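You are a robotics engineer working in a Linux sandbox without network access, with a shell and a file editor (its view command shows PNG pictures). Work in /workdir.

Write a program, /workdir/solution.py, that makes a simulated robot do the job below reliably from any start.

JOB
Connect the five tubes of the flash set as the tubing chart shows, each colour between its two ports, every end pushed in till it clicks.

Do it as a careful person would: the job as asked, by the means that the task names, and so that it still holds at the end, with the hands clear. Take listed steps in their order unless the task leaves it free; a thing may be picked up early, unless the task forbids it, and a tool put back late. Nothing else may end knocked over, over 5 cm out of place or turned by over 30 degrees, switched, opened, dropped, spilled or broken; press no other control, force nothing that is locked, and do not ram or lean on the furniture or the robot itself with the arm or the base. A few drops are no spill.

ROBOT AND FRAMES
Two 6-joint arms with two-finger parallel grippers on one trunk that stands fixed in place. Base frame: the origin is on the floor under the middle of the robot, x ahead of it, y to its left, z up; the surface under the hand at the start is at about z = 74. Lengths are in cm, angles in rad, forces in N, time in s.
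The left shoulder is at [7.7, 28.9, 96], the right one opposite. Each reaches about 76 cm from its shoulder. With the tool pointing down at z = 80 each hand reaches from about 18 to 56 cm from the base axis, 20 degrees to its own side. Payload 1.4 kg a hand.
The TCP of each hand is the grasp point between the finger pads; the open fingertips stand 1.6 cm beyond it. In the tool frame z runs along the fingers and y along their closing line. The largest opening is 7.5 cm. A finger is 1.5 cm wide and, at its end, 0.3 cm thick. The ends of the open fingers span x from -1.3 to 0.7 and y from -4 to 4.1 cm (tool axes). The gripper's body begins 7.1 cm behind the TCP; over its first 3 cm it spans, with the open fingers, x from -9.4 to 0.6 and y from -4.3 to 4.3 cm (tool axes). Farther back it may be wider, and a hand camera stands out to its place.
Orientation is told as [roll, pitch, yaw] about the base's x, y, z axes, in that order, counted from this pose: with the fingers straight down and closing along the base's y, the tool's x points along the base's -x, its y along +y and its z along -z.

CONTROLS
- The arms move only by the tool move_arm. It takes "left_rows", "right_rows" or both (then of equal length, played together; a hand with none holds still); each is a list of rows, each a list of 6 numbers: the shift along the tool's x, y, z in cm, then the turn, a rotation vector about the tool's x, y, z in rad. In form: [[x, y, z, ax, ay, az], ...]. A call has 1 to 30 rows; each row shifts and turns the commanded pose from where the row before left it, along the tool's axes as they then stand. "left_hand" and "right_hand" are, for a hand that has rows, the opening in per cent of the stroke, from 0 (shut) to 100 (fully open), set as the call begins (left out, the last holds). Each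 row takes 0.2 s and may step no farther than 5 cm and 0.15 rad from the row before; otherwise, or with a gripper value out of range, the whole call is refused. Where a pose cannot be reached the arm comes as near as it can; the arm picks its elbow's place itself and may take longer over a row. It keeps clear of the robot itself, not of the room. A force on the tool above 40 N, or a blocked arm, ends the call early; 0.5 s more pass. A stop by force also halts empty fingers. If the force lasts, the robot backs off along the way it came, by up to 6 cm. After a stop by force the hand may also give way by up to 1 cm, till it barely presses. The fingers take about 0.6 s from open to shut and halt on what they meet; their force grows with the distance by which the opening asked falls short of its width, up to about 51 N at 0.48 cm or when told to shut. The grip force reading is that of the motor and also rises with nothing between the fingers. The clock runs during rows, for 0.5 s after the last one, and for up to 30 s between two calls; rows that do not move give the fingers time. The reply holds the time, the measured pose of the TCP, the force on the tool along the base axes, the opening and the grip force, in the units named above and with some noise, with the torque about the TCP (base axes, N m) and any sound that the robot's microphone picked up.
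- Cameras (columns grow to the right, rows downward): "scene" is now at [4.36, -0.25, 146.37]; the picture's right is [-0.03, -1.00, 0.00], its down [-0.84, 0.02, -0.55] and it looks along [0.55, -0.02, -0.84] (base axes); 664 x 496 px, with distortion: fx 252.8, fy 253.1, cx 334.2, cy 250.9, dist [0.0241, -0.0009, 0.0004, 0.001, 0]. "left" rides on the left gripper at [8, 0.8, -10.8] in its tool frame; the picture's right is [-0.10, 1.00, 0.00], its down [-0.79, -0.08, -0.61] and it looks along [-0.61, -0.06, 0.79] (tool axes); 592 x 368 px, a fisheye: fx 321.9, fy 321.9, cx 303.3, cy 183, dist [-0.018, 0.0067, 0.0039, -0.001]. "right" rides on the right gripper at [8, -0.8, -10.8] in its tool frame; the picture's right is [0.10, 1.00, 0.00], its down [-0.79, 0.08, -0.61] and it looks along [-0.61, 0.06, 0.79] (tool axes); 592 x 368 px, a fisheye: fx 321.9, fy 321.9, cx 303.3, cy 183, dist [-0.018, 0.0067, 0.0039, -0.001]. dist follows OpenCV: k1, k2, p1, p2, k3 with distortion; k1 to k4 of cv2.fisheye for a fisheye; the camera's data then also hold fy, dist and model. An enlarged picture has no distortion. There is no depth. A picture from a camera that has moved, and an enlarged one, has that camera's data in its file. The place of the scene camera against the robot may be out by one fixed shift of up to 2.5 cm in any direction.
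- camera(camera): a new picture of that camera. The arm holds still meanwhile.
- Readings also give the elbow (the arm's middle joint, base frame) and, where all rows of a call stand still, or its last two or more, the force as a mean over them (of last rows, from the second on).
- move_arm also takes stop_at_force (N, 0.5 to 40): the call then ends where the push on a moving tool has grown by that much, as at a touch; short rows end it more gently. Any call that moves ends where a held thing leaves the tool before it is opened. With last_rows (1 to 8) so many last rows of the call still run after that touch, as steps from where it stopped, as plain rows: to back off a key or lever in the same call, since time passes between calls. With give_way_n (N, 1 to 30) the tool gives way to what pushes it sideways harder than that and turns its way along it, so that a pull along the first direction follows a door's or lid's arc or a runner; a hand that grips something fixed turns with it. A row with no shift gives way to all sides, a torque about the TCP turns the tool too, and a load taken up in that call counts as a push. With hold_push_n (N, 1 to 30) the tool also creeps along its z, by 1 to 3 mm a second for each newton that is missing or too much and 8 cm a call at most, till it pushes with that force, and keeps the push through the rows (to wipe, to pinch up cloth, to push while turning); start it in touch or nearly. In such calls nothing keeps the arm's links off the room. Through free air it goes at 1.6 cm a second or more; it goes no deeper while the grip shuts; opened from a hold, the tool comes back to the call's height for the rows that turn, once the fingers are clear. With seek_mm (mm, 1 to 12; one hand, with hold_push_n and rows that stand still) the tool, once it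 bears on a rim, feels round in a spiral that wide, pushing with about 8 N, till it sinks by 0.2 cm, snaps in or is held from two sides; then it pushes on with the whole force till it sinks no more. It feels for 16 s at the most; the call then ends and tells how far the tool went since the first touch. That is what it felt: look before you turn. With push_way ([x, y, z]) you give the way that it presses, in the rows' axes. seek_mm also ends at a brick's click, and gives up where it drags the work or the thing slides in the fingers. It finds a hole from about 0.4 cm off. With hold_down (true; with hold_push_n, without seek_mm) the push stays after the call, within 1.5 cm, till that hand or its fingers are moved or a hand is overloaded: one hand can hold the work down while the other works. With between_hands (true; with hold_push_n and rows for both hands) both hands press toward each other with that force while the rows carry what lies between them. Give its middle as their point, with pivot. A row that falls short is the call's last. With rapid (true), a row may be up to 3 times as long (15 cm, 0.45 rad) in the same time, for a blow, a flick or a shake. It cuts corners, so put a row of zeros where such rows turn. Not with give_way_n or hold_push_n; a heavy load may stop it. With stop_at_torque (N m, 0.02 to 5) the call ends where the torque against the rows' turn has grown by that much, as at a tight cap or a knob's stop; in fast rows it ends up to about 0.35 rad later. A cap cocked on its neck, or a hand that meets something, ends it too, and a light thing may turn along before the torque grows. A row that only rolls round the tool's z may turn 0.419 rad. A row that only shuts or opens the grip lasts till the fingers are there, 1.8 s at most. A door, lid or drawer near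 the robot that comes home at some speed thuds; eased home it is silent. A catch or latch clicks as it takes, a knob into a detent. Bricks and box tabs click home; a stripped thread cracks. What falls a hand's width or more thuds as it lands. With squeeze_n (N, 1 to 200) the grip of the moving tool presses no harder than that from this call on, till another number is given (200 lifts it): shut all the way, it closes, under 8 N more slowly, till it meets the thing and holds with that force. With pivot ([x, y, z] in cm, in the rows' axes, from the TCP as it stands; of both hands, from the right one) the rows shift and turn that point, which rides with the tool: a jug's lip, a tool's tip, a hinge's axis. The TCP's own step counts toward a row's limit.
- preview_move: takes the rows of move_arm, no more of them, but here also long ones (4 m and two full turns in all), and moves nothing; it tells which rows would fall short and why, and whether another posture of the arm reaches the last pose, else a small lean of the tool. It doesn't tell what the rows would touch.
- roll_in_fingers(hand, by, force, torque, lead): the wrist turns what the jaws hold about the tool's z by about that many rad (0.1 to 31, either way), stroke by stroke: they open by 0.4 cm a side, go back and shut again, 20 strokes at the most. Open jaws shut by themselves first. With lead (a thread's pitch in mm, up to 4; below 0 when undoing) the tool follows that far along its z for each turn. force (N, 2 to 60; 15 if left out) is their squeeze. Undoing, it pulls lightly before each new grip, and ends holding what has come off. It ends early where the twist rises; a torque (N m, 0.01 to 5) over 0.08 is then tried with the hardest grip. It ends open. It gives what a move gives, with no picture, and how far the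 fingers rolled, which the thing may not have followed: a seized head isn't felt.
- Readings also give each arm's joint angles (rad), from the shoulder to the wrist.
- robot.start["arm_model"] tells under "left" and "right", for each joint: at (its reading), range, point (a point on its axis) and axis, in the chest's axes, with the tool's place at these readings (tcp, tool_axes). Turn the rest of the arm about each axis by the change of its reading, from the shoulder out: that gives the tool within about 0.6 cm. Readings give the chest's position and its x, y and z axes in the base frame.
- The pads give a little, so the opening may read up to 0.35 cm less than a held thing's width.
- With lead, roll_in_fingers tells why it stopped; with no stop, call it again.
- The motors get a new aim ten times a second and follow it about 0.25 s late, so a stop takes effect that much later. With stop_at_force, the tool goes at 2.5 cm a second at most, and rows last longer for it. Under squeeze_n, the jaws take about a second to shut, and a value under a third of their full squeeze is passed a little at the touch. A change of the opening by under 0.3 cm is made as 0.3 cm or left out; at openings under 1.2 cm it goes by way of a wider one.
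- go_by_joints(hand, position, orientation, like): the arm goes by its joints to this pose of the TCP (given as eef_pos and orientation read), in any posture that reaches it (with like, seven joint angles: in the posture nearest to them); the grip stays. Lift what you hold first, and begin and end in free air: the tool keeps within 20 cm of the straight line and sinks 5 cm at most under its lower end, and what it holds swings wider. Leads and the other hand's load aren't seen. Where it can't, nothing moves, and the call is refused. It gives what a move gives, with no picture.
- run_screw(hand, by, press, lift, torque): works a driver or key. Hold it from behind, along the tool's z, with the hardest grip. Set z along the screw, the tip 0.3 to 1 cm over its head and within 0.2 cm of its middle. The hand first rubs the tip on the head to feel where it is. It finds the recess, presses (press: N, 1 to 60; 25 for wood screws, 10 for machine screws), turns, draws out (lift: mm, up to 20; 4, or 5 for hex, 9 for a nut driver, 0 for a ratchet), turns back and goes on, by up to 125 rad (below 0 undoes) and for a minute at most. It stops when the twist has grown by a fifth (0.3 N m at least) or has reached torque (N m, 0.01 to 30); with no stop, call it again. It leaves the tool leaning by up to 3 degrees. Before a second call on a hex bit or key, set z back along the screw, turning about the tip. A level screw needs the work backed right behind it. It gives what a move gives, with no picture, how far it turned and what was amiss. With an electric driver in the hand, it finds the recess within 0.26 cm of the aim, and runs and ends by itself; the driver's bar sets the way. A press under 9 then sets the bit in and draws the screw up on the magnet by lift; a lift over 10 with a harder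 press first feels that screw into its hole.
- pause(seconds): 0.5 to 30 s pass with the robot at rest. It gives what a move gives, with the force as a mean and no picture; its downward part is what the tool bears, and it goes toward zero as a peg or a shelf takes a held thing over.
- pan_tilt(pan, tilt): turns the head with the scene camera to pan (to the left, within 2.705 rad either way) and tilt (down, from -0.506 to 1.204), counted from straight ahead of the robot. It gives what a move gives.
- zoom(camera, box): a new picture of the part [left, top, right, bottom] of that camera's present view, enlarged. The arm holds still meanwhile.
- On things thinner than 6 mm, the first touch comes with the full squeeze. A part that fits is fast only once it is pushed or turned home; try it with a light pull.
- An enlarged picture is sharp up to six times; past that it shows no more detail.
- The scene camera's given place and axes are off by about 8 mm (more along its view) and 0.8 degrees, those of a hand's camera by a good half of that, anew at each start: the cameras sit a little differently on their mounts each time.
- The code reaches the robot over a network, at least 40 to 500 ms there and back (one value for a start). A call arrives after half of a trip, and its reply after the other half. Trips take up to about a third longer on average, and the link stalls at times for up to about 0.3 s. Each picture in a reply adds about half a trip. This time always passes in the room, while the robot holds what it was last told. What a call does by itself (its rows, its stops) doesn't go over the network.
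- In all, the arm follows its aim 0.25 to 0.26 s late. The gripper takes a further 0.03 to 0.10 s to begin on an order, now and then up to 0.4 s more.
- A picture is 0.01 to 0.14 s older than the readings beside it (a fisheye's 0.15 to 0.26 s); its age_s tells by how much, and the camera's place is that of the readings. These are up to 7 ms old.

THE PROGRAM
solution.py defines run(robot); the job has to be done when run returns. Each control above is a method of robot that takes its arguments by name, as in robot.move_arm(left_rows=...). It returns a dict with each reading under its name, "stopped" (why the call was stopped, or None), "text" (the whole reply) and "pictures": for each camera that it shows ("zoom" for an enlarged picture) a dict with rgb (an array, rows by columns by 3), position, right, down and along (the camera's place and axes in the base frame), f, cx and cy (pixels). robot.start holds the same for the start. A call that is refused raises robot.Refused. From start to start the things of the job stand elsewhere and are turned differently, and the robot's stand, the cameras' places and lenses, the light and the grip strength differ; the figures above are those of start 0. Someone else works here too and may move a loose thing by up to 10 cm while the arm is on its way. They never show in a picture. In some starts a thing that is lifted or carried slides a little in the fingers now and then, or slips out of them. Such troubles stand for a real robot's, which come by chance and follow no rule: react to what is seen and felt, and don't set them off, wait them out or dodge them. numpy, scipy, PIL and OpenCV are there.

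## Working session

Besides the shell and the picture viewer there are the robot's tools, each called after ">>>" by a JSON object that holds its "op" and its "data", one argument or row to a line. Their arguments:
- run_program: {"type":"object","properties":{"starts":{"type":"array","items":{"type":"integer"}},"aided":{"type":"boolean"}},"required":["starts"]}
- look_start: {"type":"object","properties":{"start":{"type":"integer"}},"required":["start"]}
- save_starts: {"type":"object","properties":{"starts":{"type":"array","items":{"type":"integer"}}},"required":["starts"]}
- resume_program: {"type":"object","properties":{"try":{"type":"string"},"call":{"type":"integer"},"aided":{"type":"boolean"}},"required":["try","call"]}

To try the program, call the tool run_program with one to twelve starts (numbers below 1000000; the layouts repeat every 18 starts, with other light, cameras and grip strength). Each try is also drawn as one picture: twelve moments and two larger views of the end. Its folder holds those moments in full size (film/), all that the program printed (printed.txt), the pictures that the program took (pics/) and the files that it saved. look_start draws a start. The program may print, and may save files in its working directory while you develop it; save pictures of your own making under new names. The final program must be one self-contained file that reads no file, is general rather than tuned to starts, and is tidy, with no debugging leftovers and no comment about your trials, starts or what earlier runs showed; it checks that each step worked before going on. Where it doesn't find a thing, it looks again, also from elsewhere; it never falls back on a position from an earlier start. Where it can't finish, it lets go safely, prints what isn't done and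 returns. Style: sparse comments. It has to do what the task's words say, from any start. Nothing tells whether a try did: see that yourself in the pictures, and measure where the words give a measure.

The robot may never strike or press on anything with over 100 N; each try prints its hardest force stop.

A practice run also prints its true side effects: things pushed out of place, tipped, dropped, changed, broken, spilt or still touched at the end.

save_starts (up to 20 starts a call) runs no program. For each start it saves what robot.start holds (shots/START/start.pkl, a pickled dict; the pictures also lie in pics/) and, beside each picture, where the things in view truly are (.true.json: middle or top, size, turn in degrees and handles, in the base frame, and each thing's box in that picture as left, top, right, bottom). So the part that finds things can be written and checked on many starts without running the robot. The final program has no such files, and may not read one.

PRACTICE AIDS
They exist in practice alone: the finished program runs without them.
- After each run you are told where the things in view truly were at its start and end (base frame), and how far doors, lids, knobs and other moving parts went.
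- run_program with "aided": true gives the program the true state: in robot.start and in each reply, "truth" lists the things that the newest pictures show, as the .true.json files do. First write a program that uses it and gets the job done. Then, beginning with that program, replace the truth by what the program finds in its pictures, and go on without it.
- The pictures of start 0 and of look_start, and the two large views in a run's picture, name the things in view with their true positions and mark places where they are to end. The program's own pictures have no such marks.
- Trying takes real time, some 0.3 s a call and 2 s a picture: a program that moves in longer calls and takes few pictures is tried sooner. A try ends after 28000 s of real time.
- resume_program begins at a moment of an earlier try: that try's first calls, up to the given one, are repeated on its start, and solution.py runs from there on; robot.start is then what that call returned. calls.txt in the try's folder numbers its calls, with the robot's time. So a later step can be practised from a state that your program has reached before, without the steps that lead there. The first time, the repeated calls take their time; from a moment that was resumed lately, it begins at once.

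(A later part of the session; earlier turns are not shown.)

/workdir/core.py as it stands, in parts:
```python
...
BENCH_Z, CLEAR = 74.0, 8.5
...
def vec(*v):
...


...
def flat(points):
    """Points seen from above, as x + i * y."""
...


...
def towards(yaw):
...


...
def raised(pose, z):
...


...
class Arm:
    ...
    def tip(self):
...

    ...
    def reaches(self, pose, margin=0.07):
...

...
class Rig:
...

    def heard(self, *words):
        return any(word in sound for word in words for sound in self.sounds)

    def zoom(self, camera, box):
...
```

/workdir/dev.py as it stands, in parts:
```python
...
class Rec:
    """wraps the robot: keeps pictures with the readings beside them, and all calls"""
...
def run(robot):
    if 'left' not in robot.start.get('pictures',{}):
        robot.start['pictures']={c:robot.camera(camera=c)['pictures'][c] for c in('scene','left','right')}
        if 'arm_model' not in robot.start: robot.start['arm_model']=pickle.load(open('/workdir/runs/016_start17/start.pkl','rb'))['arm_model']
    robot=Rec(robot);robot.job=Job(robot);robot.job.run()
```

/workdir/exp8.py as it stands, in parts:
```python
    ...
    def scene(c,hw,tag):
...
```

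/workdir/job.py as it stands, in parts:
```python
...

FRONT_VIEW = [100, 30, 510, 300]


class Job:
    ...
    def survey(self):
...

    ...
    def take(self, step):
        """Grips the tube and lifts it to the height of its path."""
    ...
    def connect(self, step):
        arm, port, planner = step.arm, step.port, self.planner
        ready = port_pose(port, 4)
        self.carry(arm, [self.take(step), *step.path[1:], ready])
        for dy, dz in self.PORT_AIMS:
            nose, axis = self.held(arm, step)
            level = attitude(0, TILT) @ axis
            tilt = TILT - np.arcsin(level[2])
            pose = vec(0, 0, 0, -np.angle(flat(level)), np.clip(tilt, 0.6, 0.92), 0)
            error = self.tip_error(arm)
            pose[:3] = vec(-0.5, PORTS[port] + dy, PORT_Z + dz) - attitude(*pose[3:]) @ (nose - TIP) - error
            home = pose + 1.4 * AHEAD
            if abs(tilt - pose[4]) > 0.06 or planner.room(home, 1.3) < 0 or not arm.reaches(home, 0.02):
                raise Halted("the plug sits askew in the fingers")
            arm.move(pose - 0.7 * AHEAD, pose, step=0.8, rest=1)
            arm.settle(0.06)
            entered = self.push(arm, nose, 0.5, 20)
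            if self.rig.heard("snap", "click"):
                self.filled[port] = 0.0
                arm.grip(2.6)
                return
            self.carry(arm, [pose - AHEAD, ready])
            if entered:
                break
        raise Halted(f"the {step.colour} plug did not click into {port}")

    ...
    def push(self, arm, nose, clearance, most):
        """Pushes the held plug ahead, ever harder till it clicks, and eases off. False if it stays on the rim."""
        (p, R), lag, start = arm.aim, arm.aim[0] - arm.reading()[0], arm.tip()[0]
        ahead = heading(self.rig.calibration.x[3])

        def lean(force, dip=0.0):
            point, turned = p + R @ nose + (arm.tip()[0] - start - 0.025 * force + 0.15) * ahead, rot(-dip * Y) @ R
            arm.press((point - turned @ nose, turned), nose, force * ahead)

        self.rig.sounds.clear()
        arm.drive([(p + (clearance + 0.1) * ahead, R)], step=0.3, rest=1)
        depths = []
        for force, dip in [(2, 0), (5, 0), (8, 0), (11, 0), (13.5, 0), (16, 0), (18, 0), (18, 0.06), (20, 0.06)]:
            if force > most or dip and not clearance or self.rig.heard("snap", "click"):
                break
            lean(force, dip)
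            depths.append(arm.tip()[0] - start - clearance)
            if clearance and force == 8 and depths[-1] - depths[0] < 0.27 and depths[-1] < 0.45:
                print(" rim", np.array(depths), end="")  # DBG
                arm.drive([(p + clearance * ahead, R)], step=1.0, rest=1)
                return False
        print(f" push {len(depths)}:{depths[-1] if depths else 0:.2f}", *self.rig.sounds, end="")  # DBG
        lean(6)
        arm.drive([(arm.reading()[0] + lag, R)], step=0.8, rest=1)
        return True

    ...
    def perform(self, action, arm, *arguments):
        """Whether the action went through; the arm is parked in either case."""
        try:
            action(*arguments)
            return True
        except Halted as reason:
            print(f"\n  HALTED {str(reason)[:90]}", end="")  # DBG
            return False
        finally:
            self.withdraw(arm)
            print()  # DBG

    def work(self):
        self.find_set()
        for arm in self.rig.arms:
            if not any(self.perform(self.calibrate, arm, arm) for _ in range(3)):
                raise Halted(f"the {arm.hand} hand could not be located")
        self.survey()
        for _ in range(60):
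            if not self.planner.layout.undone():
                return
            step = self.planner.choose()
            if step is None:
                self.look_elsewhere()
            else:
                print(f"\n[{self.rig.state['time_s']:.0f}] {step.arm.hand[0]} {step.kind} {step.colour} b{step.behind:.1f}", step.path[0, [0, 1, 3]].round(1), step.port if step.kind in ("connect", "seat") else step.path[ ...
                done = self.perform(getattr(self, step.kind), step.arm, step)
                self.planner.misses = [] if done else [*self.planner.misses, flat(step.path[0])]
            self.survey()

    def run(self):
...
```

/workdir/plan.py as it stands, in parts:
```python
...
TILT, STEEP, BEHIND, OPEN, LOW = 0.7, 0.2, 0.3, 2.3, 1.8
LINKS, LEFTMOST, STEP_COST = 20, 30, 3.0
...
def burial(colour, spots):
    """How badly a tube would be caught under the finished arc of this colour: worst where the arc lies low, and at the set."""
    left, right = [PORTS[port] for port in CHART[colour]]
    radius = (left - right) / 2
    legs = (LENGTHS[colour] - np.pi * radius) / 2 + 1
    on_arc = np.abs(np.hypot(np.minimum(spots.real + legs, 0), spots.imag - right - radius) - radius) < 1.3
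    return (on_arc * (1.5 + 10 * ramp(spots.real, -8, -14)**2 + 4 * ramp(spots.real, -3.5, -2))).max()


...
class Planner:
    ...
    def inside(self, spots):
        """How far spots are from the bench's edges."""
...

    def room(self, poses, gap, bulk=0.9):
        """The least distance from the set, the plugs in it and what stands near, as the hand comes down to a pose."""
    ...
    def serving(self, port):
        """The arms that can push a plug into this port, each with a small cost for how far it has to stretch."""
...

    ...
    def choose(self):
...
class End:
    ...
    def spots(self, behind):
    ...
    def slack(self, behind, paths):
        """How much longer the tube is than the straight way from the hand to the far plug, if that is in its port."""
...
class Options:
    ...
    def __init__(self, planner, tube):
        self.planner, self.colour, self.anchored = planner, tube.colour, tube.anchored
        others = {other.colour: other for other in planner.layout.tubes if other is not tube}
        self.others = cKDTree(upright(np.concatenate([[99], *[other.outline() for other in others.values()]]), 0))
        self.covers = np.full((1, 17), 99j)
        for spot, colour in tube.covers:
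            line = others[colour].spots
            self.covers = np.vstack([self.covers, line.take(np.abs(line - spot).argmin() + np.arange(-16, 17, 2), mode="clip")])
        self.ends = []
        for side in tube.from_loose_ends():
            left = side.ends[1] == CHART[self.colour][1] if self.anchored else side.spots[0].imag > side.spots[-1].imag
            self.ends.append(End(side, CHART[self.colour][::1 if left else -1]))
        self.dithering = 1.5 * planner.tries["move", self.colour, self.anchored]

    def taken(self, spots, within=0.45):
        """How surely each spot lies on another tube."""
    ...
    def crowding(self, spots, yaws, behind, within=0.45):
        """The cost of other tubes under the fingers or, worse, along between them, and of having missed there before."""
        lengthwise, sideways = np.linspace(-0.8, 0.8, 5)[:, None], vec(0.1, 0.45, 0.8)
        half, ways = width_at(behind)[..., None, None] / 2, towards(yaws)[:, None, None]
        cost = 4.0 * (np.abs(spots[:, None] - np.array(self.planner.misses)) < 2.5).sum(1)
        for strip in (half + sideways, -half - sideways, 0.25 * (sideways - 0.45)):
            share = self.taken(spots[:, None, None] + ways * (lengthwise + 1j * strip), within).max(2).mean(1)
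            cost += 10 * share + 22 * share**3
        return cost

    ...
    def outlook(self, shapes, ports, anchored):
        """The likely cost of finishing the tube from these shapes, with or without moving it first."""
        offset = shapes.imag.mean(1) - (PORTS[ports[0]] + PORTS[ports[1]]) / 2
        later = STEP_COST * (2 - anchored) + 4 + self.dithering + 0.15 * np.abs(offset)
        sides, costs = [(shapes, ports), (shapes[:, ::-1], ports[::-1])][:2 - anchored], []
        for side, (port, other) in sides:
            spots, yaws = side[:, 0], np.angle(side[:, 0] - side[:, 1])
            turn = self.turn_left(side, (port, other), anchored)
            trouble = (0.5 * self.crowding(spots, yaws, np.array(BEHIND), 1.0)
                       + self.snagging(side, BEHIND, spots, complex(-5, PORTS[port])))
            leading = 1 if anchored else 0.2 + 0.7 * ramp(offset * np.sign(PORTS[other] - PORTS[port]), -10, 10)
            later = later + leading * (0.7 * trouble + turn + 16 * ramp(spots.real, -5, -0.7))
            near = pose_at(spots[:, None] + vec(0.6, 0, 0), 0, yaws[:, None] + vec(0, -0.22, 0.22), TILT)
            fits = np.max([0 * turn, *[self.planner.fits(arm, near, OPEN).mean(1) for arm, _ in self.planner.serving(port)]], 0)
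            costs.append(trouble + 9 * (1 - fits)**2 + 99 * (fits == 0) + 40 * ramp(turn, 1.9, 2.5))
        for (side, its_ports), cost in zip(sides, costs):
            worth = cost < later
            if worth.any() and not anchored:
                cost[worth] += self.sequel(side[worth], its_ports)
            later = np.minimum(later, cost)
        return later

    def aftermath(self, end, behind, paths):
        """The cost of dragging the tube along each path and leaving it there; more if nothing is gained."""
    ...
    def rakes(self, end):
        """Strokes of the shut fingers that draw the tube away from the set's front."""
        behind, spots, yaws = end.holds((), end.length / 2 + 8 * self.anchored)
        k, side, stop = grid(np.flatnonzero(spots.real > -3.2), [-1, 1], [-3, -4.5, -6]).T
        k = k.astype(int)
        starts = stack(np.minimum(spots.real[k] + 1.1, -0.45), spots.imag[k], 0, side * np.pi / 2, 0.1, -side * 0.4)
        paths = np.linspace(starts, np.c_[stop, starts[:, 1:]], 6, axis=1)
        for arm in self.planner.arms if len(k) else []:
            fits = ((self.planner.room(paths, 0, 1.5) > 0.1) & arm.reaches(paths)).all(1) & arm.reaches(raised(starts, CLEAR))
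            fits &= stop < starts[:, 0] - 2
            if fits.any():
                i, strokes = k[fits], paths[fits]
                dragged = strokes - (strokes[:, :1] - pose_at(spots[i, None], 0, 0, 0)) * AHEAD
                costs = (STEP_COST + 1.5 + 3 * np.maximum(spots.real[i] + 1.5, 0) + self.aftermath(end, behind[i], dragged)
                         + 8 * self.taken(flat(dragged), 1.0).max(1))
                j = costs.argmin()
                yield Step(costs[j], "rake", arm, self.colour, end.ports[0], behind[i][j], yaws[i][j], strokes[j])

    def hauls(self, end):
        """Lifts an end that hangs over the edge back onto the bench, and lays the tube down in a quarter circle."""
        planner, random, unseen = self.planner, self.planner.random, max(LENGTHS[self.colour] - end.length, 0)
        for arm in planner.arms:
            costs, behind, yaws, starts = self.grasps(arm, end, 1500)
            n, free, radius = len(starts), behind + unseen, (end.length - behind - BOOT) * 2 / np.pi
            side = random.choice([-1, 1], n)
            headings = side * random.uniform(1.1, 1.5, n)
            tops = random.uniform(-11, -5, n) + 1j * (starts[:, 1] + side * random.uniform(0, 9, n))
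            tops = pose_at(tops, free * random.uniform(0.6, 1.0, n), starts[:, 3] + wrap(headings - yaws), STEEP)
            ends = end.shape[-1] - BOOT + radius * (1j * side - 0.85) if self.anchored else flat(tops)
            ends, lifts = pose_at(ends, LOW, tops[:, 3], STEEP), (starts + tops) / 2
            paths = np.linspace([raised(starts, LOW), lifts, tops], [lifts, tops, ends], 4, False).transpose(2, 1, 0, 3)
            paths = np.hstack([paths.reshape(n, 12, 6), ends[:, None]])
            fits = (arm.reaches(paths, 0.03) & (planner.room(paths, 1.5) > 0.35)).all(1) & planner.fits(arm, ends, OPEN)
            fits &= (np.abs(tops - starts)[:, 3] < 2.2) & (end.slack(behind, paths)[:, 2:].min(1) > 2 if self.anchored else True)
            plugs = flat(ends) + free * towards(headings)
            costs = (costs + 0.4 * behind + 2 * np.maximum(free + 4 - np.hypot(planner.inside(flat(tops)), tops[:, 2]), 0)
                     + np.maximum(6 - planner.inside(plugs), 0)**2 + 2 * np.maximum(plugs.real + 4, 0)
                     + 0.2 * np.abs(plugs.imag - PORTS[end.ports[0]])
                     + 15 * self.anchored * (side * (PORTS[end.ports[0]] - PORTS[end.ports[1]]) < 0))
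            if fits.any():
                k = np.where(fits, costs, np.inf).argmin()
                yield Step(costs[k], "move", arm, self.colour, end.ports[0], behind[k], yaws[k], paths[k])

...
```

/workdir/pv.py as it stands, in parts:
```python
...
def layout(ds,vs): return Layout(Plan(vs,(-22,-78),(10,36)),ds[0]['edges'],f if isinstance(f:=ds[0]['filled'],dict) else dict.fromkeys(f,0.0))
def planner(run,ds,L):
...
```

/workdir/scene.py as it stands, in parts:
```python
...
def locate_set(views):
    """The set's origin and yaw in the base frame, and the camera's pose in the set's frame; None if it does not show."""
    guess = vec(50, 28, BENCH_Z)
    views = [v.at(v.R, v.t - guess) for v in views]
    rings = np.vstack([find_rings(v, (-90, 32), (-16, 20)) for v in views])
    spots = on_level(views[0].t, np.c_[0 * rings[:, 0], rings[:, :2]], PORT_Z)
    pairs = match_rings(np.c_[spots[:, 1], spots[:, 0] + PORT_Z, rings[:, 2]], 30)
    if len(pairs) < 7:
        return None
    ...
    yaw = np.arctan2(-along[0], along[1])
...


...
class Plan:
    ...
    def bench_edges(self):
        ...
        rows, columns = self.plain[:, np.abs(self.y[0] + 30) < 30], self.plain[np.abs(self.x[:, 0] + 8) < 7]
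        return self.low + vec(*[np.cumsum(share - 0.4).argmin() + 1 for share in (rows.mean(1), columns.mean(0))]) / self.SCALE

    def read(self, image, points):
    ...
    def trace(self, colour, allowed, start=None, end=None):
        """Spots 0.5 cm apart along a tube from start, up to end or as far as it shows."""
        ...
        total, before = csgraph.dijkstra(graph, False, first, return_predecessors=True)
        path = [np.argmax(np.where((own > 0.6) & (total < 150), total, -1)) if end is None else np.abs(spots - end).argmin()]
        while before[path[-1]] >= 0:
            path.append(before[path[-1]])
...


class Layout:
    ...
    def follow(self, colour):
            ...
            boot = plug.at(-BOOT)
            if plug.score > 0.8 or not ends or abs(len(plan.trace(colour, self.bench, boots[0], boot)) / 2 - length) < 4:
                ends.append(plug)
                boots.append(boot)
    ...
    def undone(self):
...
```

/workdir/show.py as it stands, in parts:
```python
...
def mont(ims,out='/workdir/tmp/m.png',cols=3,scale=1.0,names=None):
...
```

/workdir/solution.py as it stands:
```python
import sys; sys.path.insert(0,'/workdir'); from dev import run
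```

```bash
cd /workdir && python - <<'E'
s=open('job.py').read()
old="""            if force > most or dip and not clearance or self.rig.heard("snap", "click"):
                break
            lean(force, dip)
            depths.append(arm.tip()[0] - start - clearance)
"""
new="""            if force > most or dip and not clearance:
                break
            lean(force, dip)
            depths.append(arm.tip()[0] - start - clearance)
            if self.rig.clicked():
                lean(force, dip)
                print(f" more {arm.tip()[0] - start - clearance - depths[-1]:.2f}", end="")  # DBG
                break
"""
assert old in s; s=s.replace(old,new)
s=s.replace('if self.rig.heard("snap", "click"):','if self.rig.clicked():')
open('job.py','w').write(s)
s=open('core.py').read()
old='''    def heard(self, *words):
        return any(word in sound for word in words for sound in self.sounds)
'''
new='''    def clicked(self):
        return any("snap" in sound or "click" in sound for sound in self.sounds)
'''
assert old in s; s=s.replace(old,new); open('core.py','w').write(s)
E
grep -n "heard" *.py | grep -v "^t[0-9]" | head; awk 'length>120 && !/# DBG/ {print FILENAME": "FNR": "length}' core.py scene.py plan.py job.py; ls shots | head -30; cat show.py
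```

```text
core.py:598:        if reply.get("heard"):
core.py:599:            self.sounds.append(str(reply["heard"]))
exp10.py:8:    r=robot.move_arm(left_rows=[[0]*6]*4,left_hand=34);print(r.get("heard"));shot(1)
exp10.py:9:    r=robot.move_arm(left_rows=[[0.4,0,-1.9,0,0,0]]*4);print(r.get("heard"));shot(2)
exp10.py:10:    r=robot.move_arm(left_rows=[[0]*6]*4,left_hand=100);print(r.get("heard"));shot(3)
exp10.py:11:    r=robot.move_arm(left_rows=[[0.4,0,-1.9,0,0,0]]*4);print(r.get("heard"));shot(4)
hs.py:6:        r=c['read'];h=r.get('heard')
lg.py:19:            print(c['n'],r['time_s'],'/'.join(c['fn'][:2]),'tip',p+Rt@TIP,'ytl',vec(e[2],-e[0],e[1]),'lag',aim[0]-r[h+'_eef_pos'],round(np.linalg.norm(rotvec(aim[1]@R.T)),2),'q',q,'F',r[h+'_contact_force'],r[h+'_finger_gap'],r.get('heard',''),(r['stopped'] or '')[:70])
scene.py: 16: 121
scene.py: 158: 127
scene.py: 210: 125
scene.py: 254: 121
plan.py: 88: 127
plan.py: 231: 128
plan.py: 243: 121
plan.py: 307: 128
plan.py: 393: 126
plan.py: 398: 123
plan.py: 418: 129
plan.py: 420: 122
0
1
10
11
12
13
14
15
16
17
2
3
4
5
6
7
8
9
import sys,glob
from base import *
def mont(ims,out='/workdir/tmp/m.png',cols=3,scale=1.0,names=None):
    ims=[cv2.resize(i,None,fx=scale,fy=scale,interpolation=cv2.INTER_AREA if scale<1 else cv2.INTER_CUBIC) for i in ims]
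    w=max(i.shape[1] for i in ims);h=max(i.shape[0] for i in ims)
    W=np.zeros((h*((len(ims)+cols-1)//cols),w*min(cols,len(ims)),3),np.uint8)
    for k,i in enumerate(ims):
        i=np.ascontiguousarray(i if i.ndim==3 else np.dstack([i]*3))
        if names: cv2.putText(i,names[k],(3,12),0,0.45,(255,0,255),1)
        W[(k//cols)*h:(k//cols)*h+i.shape[0],(k%cols)*w:(k%cols)*w+i.shape[1]]=i
    cv2.imwrite(out,W[...,::-1])
if __name__=='__main__':
    a=sys.argv;fs=a[3:]
    ims=[]
    for f in fs:
        i=load(f)['rgb'] if f.endswith('pkl') else cv2.imread(f)[...,::-1]
        if 'left' in f or 'right' in f: i=i[::-1,::-1]
        ims.append(i)
    mont(ims,cols=int(a[1]),scale=float(a[2]),names=[f.split('start')[-1][:-4] for f in fs])
```

```bash
cd /workdir && python - <<'E'
def sub(f,*pairs):
    s=open(f).read()
    for a,b in pairs:
        assert s.count(a)==1,(f,a,s.count(a)); s=s.replace(a,b)
    open(f,'w').write(s)
sub('scene.py',
('''"""The set's origin and yaw in the base frame, and the camera's pose in the set's frame; None if it does not show."""''',
 '''"""The set's origin and yaw in the base frame and the camera's pose in the set's frame, or None."""'''),
('''        return self.low + vec(*[np.cumsum(share - 0.4).argmin() + 1 for share in (rows.mean(1), columns.mean(0))]) / self.SCALE
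''','''        cells = [np.cumsum(share - 0.4).argmin() + 1 for share in (rows.mean(1), columns.mean(0))]
        return self.low + vec(*cells) / self.SCALE
'''),
('''        path = [np.argmax(np.where((own > 0.6) & (total < 150), total, -1)) if end is None else np.abs(spots - end).argmin()]
''','''        farthest = np.where((own > 0.6) & (total < 150), total, -1).argmax()
        path = [farthest if end is None else np.abs(spots - end).argmin()]
'''),
('''            if plug.score > 0.8 or not ends or abs(len(plan.trace(colour, self.bench, boots[0], boot)) / 2 - length) < 4:
''','''            if (plug.score > 0.8 or not ends
                    or abs(len(plan.trace(colour, self.bench, boots[0], boot)) / 2 - length) < 4):
'''))
sub('plan.py',
('''"""How badly a tube would be caught under the finished arc of this colour: worst where the arc lies low, and at the set."""''',
 '''"""How badly a tube would be caught under this colour's finished arc: worst where that lies low, and at the set."""'''),
('''            self.covers = np.vstack([self.covers, line.take(np.abs(line - spot).argmin() + np.arange(-16, 17, 2), mode="clip")])
''','''            around = np.abs(line - spot).argmin() + np.arange(-16, 17, 2)
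            self.covers = np.vstack([self.covers, line.take(around, mode="clip")])
'''),
('''"""The cost of other tubes under the fingers or, worse, along between them, and of having missed there before."""''',
 '''"""The cost of other tubes under the fingers or, worse, between them, and of having missed there before."""'''),
('''            fits = np.max([0 * turn, *[self.planner.fits(arm, near, OPEN).mean(1) for arm, _ in self.planner.serving(port)]], 0)
''','''            shares = [self.planner.fits(arm, near, OPEN).mean(1) for arm, _ in self.planner.serving(port)]
            fits = np.max([0 * turn, *shares], 0)
'''),
('''            fits = ((self.planner.room(paths, 0, 1.5) > 0.1) & arm.reaches(paths)).all(1) & arm.reaches(raised(starts, CLEAR))
            fits &= stop < starts[:, 0] - 2
''','''            fits = ((self.planner.room(paths, 0, 1.5) > 0.1) & arm.reaches(paths)).all(1)
            fits &= arm.reaches(raised(starts, CLEAR)) & (stop < starts[:, 0] - 2)
'''),
('''                costs = (STEP_COST + 1.5 + 3 * np.maximum(spots.real[i] + 1.5, 0) + self.aftermath(end, behind[i], dragged)
                         + 8 * self.taken(flat(dragged), 1.0).max(1))
''','''                costs = (STEP_COST + 1.5 + 3 * np.maximum(spots.real[i] + 1.5, 0)
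                         + 8 * self.taken(flat(dragged), 1.0).max(1) + self.aftermath(end, behind[i], dragged))
'''),
('''            fits = (arm.reaches(paths, 0.03) & (planner.room(paths, 1.5) > 0.35)).all(1) & planner.fits(arm, ends, OPEN)
            fits &= (np.abs(tops - starts)[:, 3] < 2.2) & (end.slack(behind, paths)[:, 2:].min(1) > 2 if self.anchored else True)
            plugs = flat(ends) + free * towards(headings)
            costs = (costs + 0.4 * behind + 2 * np.maximum(free + 4 - np.hypot(planner.inside(flat(tops)), tops[:, 2]), 0)
''','''            fits = (arm.reaches(paths, 0.03) & (planner.room(paths, 1.5) > 0.35)).all(1)
            fits &= planner.fits(arm, ends, OPEN) & (np.abs(tops - starts)[:, 3] < 2.2)
            if self.anchored:
                fits &= end.slack(behind, paths)[:, 2:].min(1) > 2
            plugs, drawn = flat(ends) + free * towards(headings), np.hypot(planner.inside(flat(tops)), tops[:, 2])
            costs = (costs + 0.4 * behind + 2 * np.maximum(free + 4 - drawn, 0)
'''))
sub('job.py',
('''        except Halted as reason:
            print(f"\\n  HALTED {str(reason)[:90]}", end="")  # DBG
            return False
''','''        except SETBACKS:
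            import sys, traceback; print(f"\\n  HALTED {str(sys.exc_info()[1])[:90]}", "" if sys.exc_info()[0] is Halted else traceback.format_exc(), end="")  # DBG
            return False
'''),
('''FRONT_VIEW = [100, 30, 510, 300]
''','''FRONT_VIEW = [100, 30, 510, 300]
SETBACKS = (Halted, ValueError, IndexError)  # a fit to a poor picture fails with the latter two
'''),
('''        self.survey()
        for _ in range(60):
            if not self.planner.layout.undone():
                return
            step = self.planner.choose()
            if step is None:
''','''        for _ in range(60):
            step = None
            with suppress(*SETBACKS):
                self.survey()
                if not self.planner.layout.undone():
                    return
                step = self.planner.choose()
            if step is None:
                print("  (nothing to do)")  # DBG
'''),
('''flat(step.path[0])]
            self.survey()
''','''flat(step.path[0])]
        self.survey()
'''),
('''        except Halted as reason:
            print(f"Stopped''','''        except SETBACKS as reason:
            print(f"Stopped'''))
E
cat > build.py <<'E'
"""joins the parts into one file: build.py out"""
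import re,sys
HEAD='''"""Connects the five tubes of the flash set as its tubing chart shows.

The head camera finds the set and the tubes; each hand's camera, looking at the ports, shows where that hand truly is.
Then, one step at a time and with a fresh look after each, a plug is pushed in till it clicks, or a tube is first
moved to where a hand can take its plug.
"""
from collections import Counter
from contextlib import suppress
from dataclasses import dataclass
from functools import partial

import cv2
import numpy as np
from scipy import ndimage
from scipy.optimize import least_squares
from scipy.sparse import coo_matrix, csgraph
from scipy.spatial import cKDTree
from scipy.spatial.transform import Rotation
'''
parts=[]
for f,title in(('core.py',None),('scene.py','the bench as the cameras show it'),('plan.py','choosing the next step'),('job.py','doing the steps')):
    L=[l for l in open(f).read().split('\n') if not l.endswith('# DBG') and not re.match(r'(from \S+ )?import ',l)]
    parts.append((f'# ---- {title} ----\n\n' if title else '')+'\n'.join(L).strip('\n')+'\n')
s=HEAD+'\n'+'\n\n'.join(parts)+'\n\ndef run(robot):\n    Job(robot).run()\n'
open(sys.argv[1],'w').write(s)
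E
cp solution.py harness.py; python build.py final.py && python -c "import final" && awk 'length>120' final.py; wc final.py; grep -n "print\|DBG" final.py; python - <<'E'
import ast,collections
t=ast.parse(open('/workdir/final.py').read())
defs=collections.Counter();uses=collections.Counter()
for n in ast.walk(t):
    if isinstance(n,(ast.FunctionDef,ast.ClassDef)): defs[n.name]+=1
    if isinstance(n,ast.Name): (defs if isinstance(n.ctx,ast.Store) else uses)[n.id]+=1
    if isinstance(n,ast.Attribute): (defs if isinstance(n.ctx,ast.Store) else uses)[n.attr]+=1
print('unused',[d for d in defs if d not in uses])
for f in ast.walk(t):
    if isinstance(f,ast.FunctionDef):
        st={n.id for n in ast.walk(f) if isinstance(n,ast.Name) and isinstance(n.ctx,ast.Store)}|{a.arg for a in f.args.args}
        ld={n.id for n in ast.walk(f) if isinstance(n,ast.Name) and isinstance(n.ctx,ast.Load)}
        if st-ld-{'_'}: print(f.name,st-ld-{'_'})
top=collections.Counter(n.name for n in t.body if isinstance(n,(ast.FunctionDef,ast.ClassDef)));print([k for k,v in top.items() if v>1])
E
```

```text
 1709 10339 83828 final.py
1702:            print(f"Stopped: {reason}.")
1705:        print(f"Not done, no plug is home in: {', '.join(undone)}." if undone else "All five tubes are connected.")
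unused ['__init__', 'rake', 'connect', 'seat', '_']
look_again {'self'}
close_on {'self'}
carry {'self'}
put_down {'self'}
rake {'self'}
[]
```

```bash
cd /workdir && python - <<'E'
import glob,cv2,numpy as np,json
from show import mont
ims=[]
for k in range(18):
    f=sorted(glob.glob(f'shots/{k}/pics/*scene.png'))[0];im=cv2.imread(f)[...,::-1]
    ims.append(im[40:160,330:560])
mont(ims,cols=4,scale=1.6,names=[str(k) for k in range(18)])
E
```

```text
(no output)
```

View /workdir/tmp/m.png

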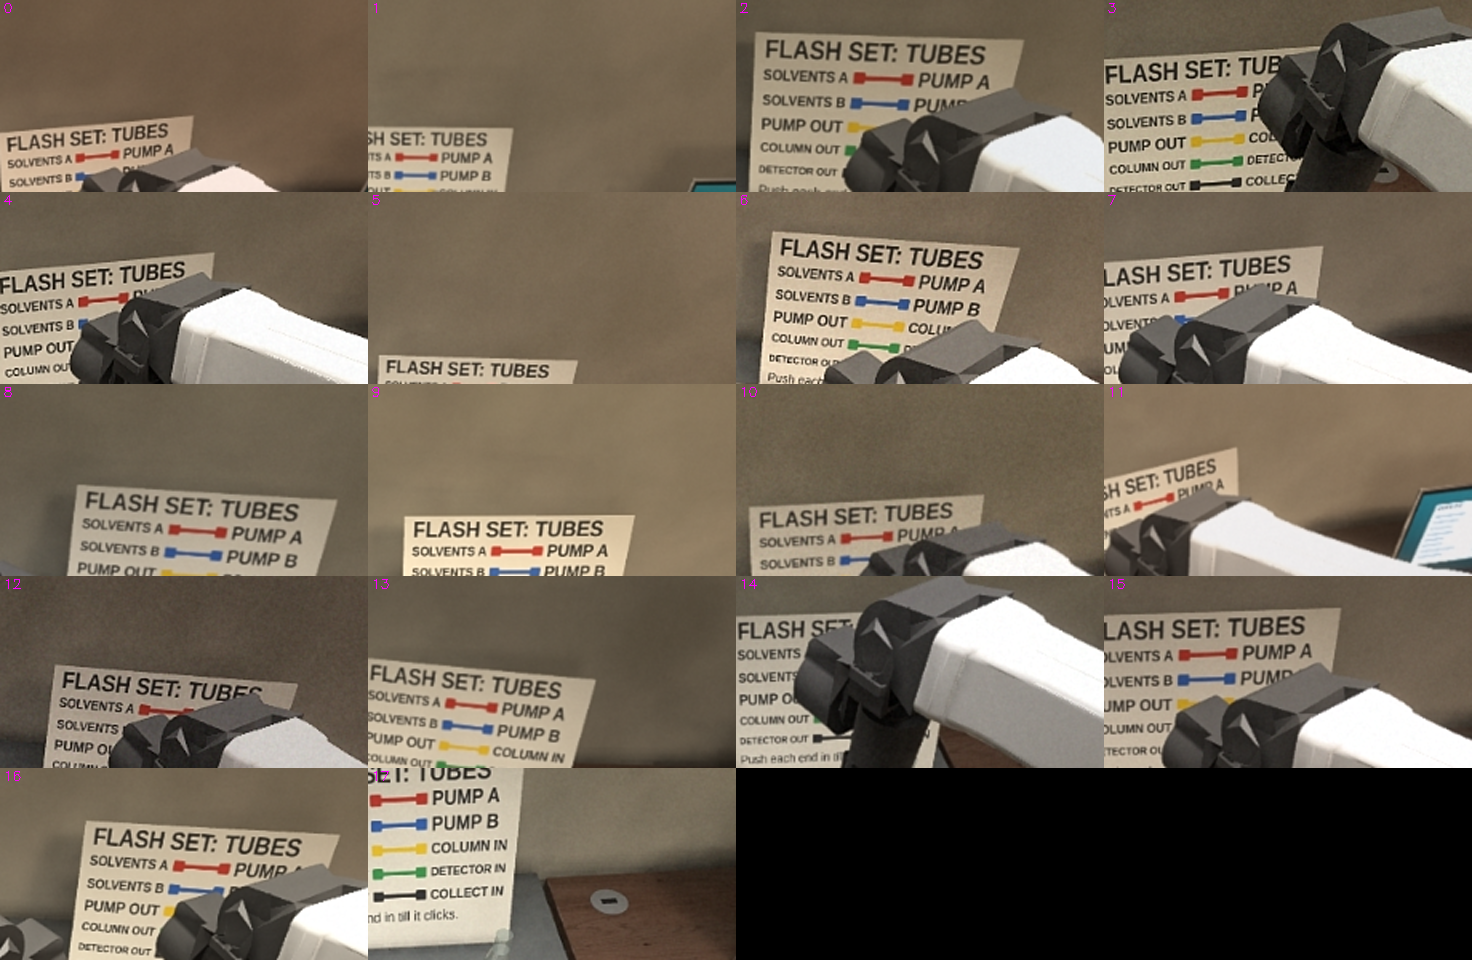

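```bash
cd /workdir && python - <<'E'
s=open('dev.py').read()
s=s.replace("    robot=Rec(robot);robot.job=Job(robot);robot.job.run()","""    robot=Rec(robot);robot.job=Job(robot)
    import contextlib,re
    with open('log.txt','w',buffering=1) as f, contextlib.redirect_stdout(f): robot.job.run()
    t=open('log.txt').read()
    print(len(re.findall(r'^\\[\\d+\\]',t,re.M)),'steps',re.findall(r'HALTED .{0,40}|\\([A-Z ]+ gone\\)|seat \\w+| rim|\\(nothing to do\\)|withdraw halted',t),t.split('\\n')[-2])""")
open('dev.py','w').write(s)
E
cat solution.py
```

```text
import sys; sys.path.insert(0,'/workdir'); from dev import run
```

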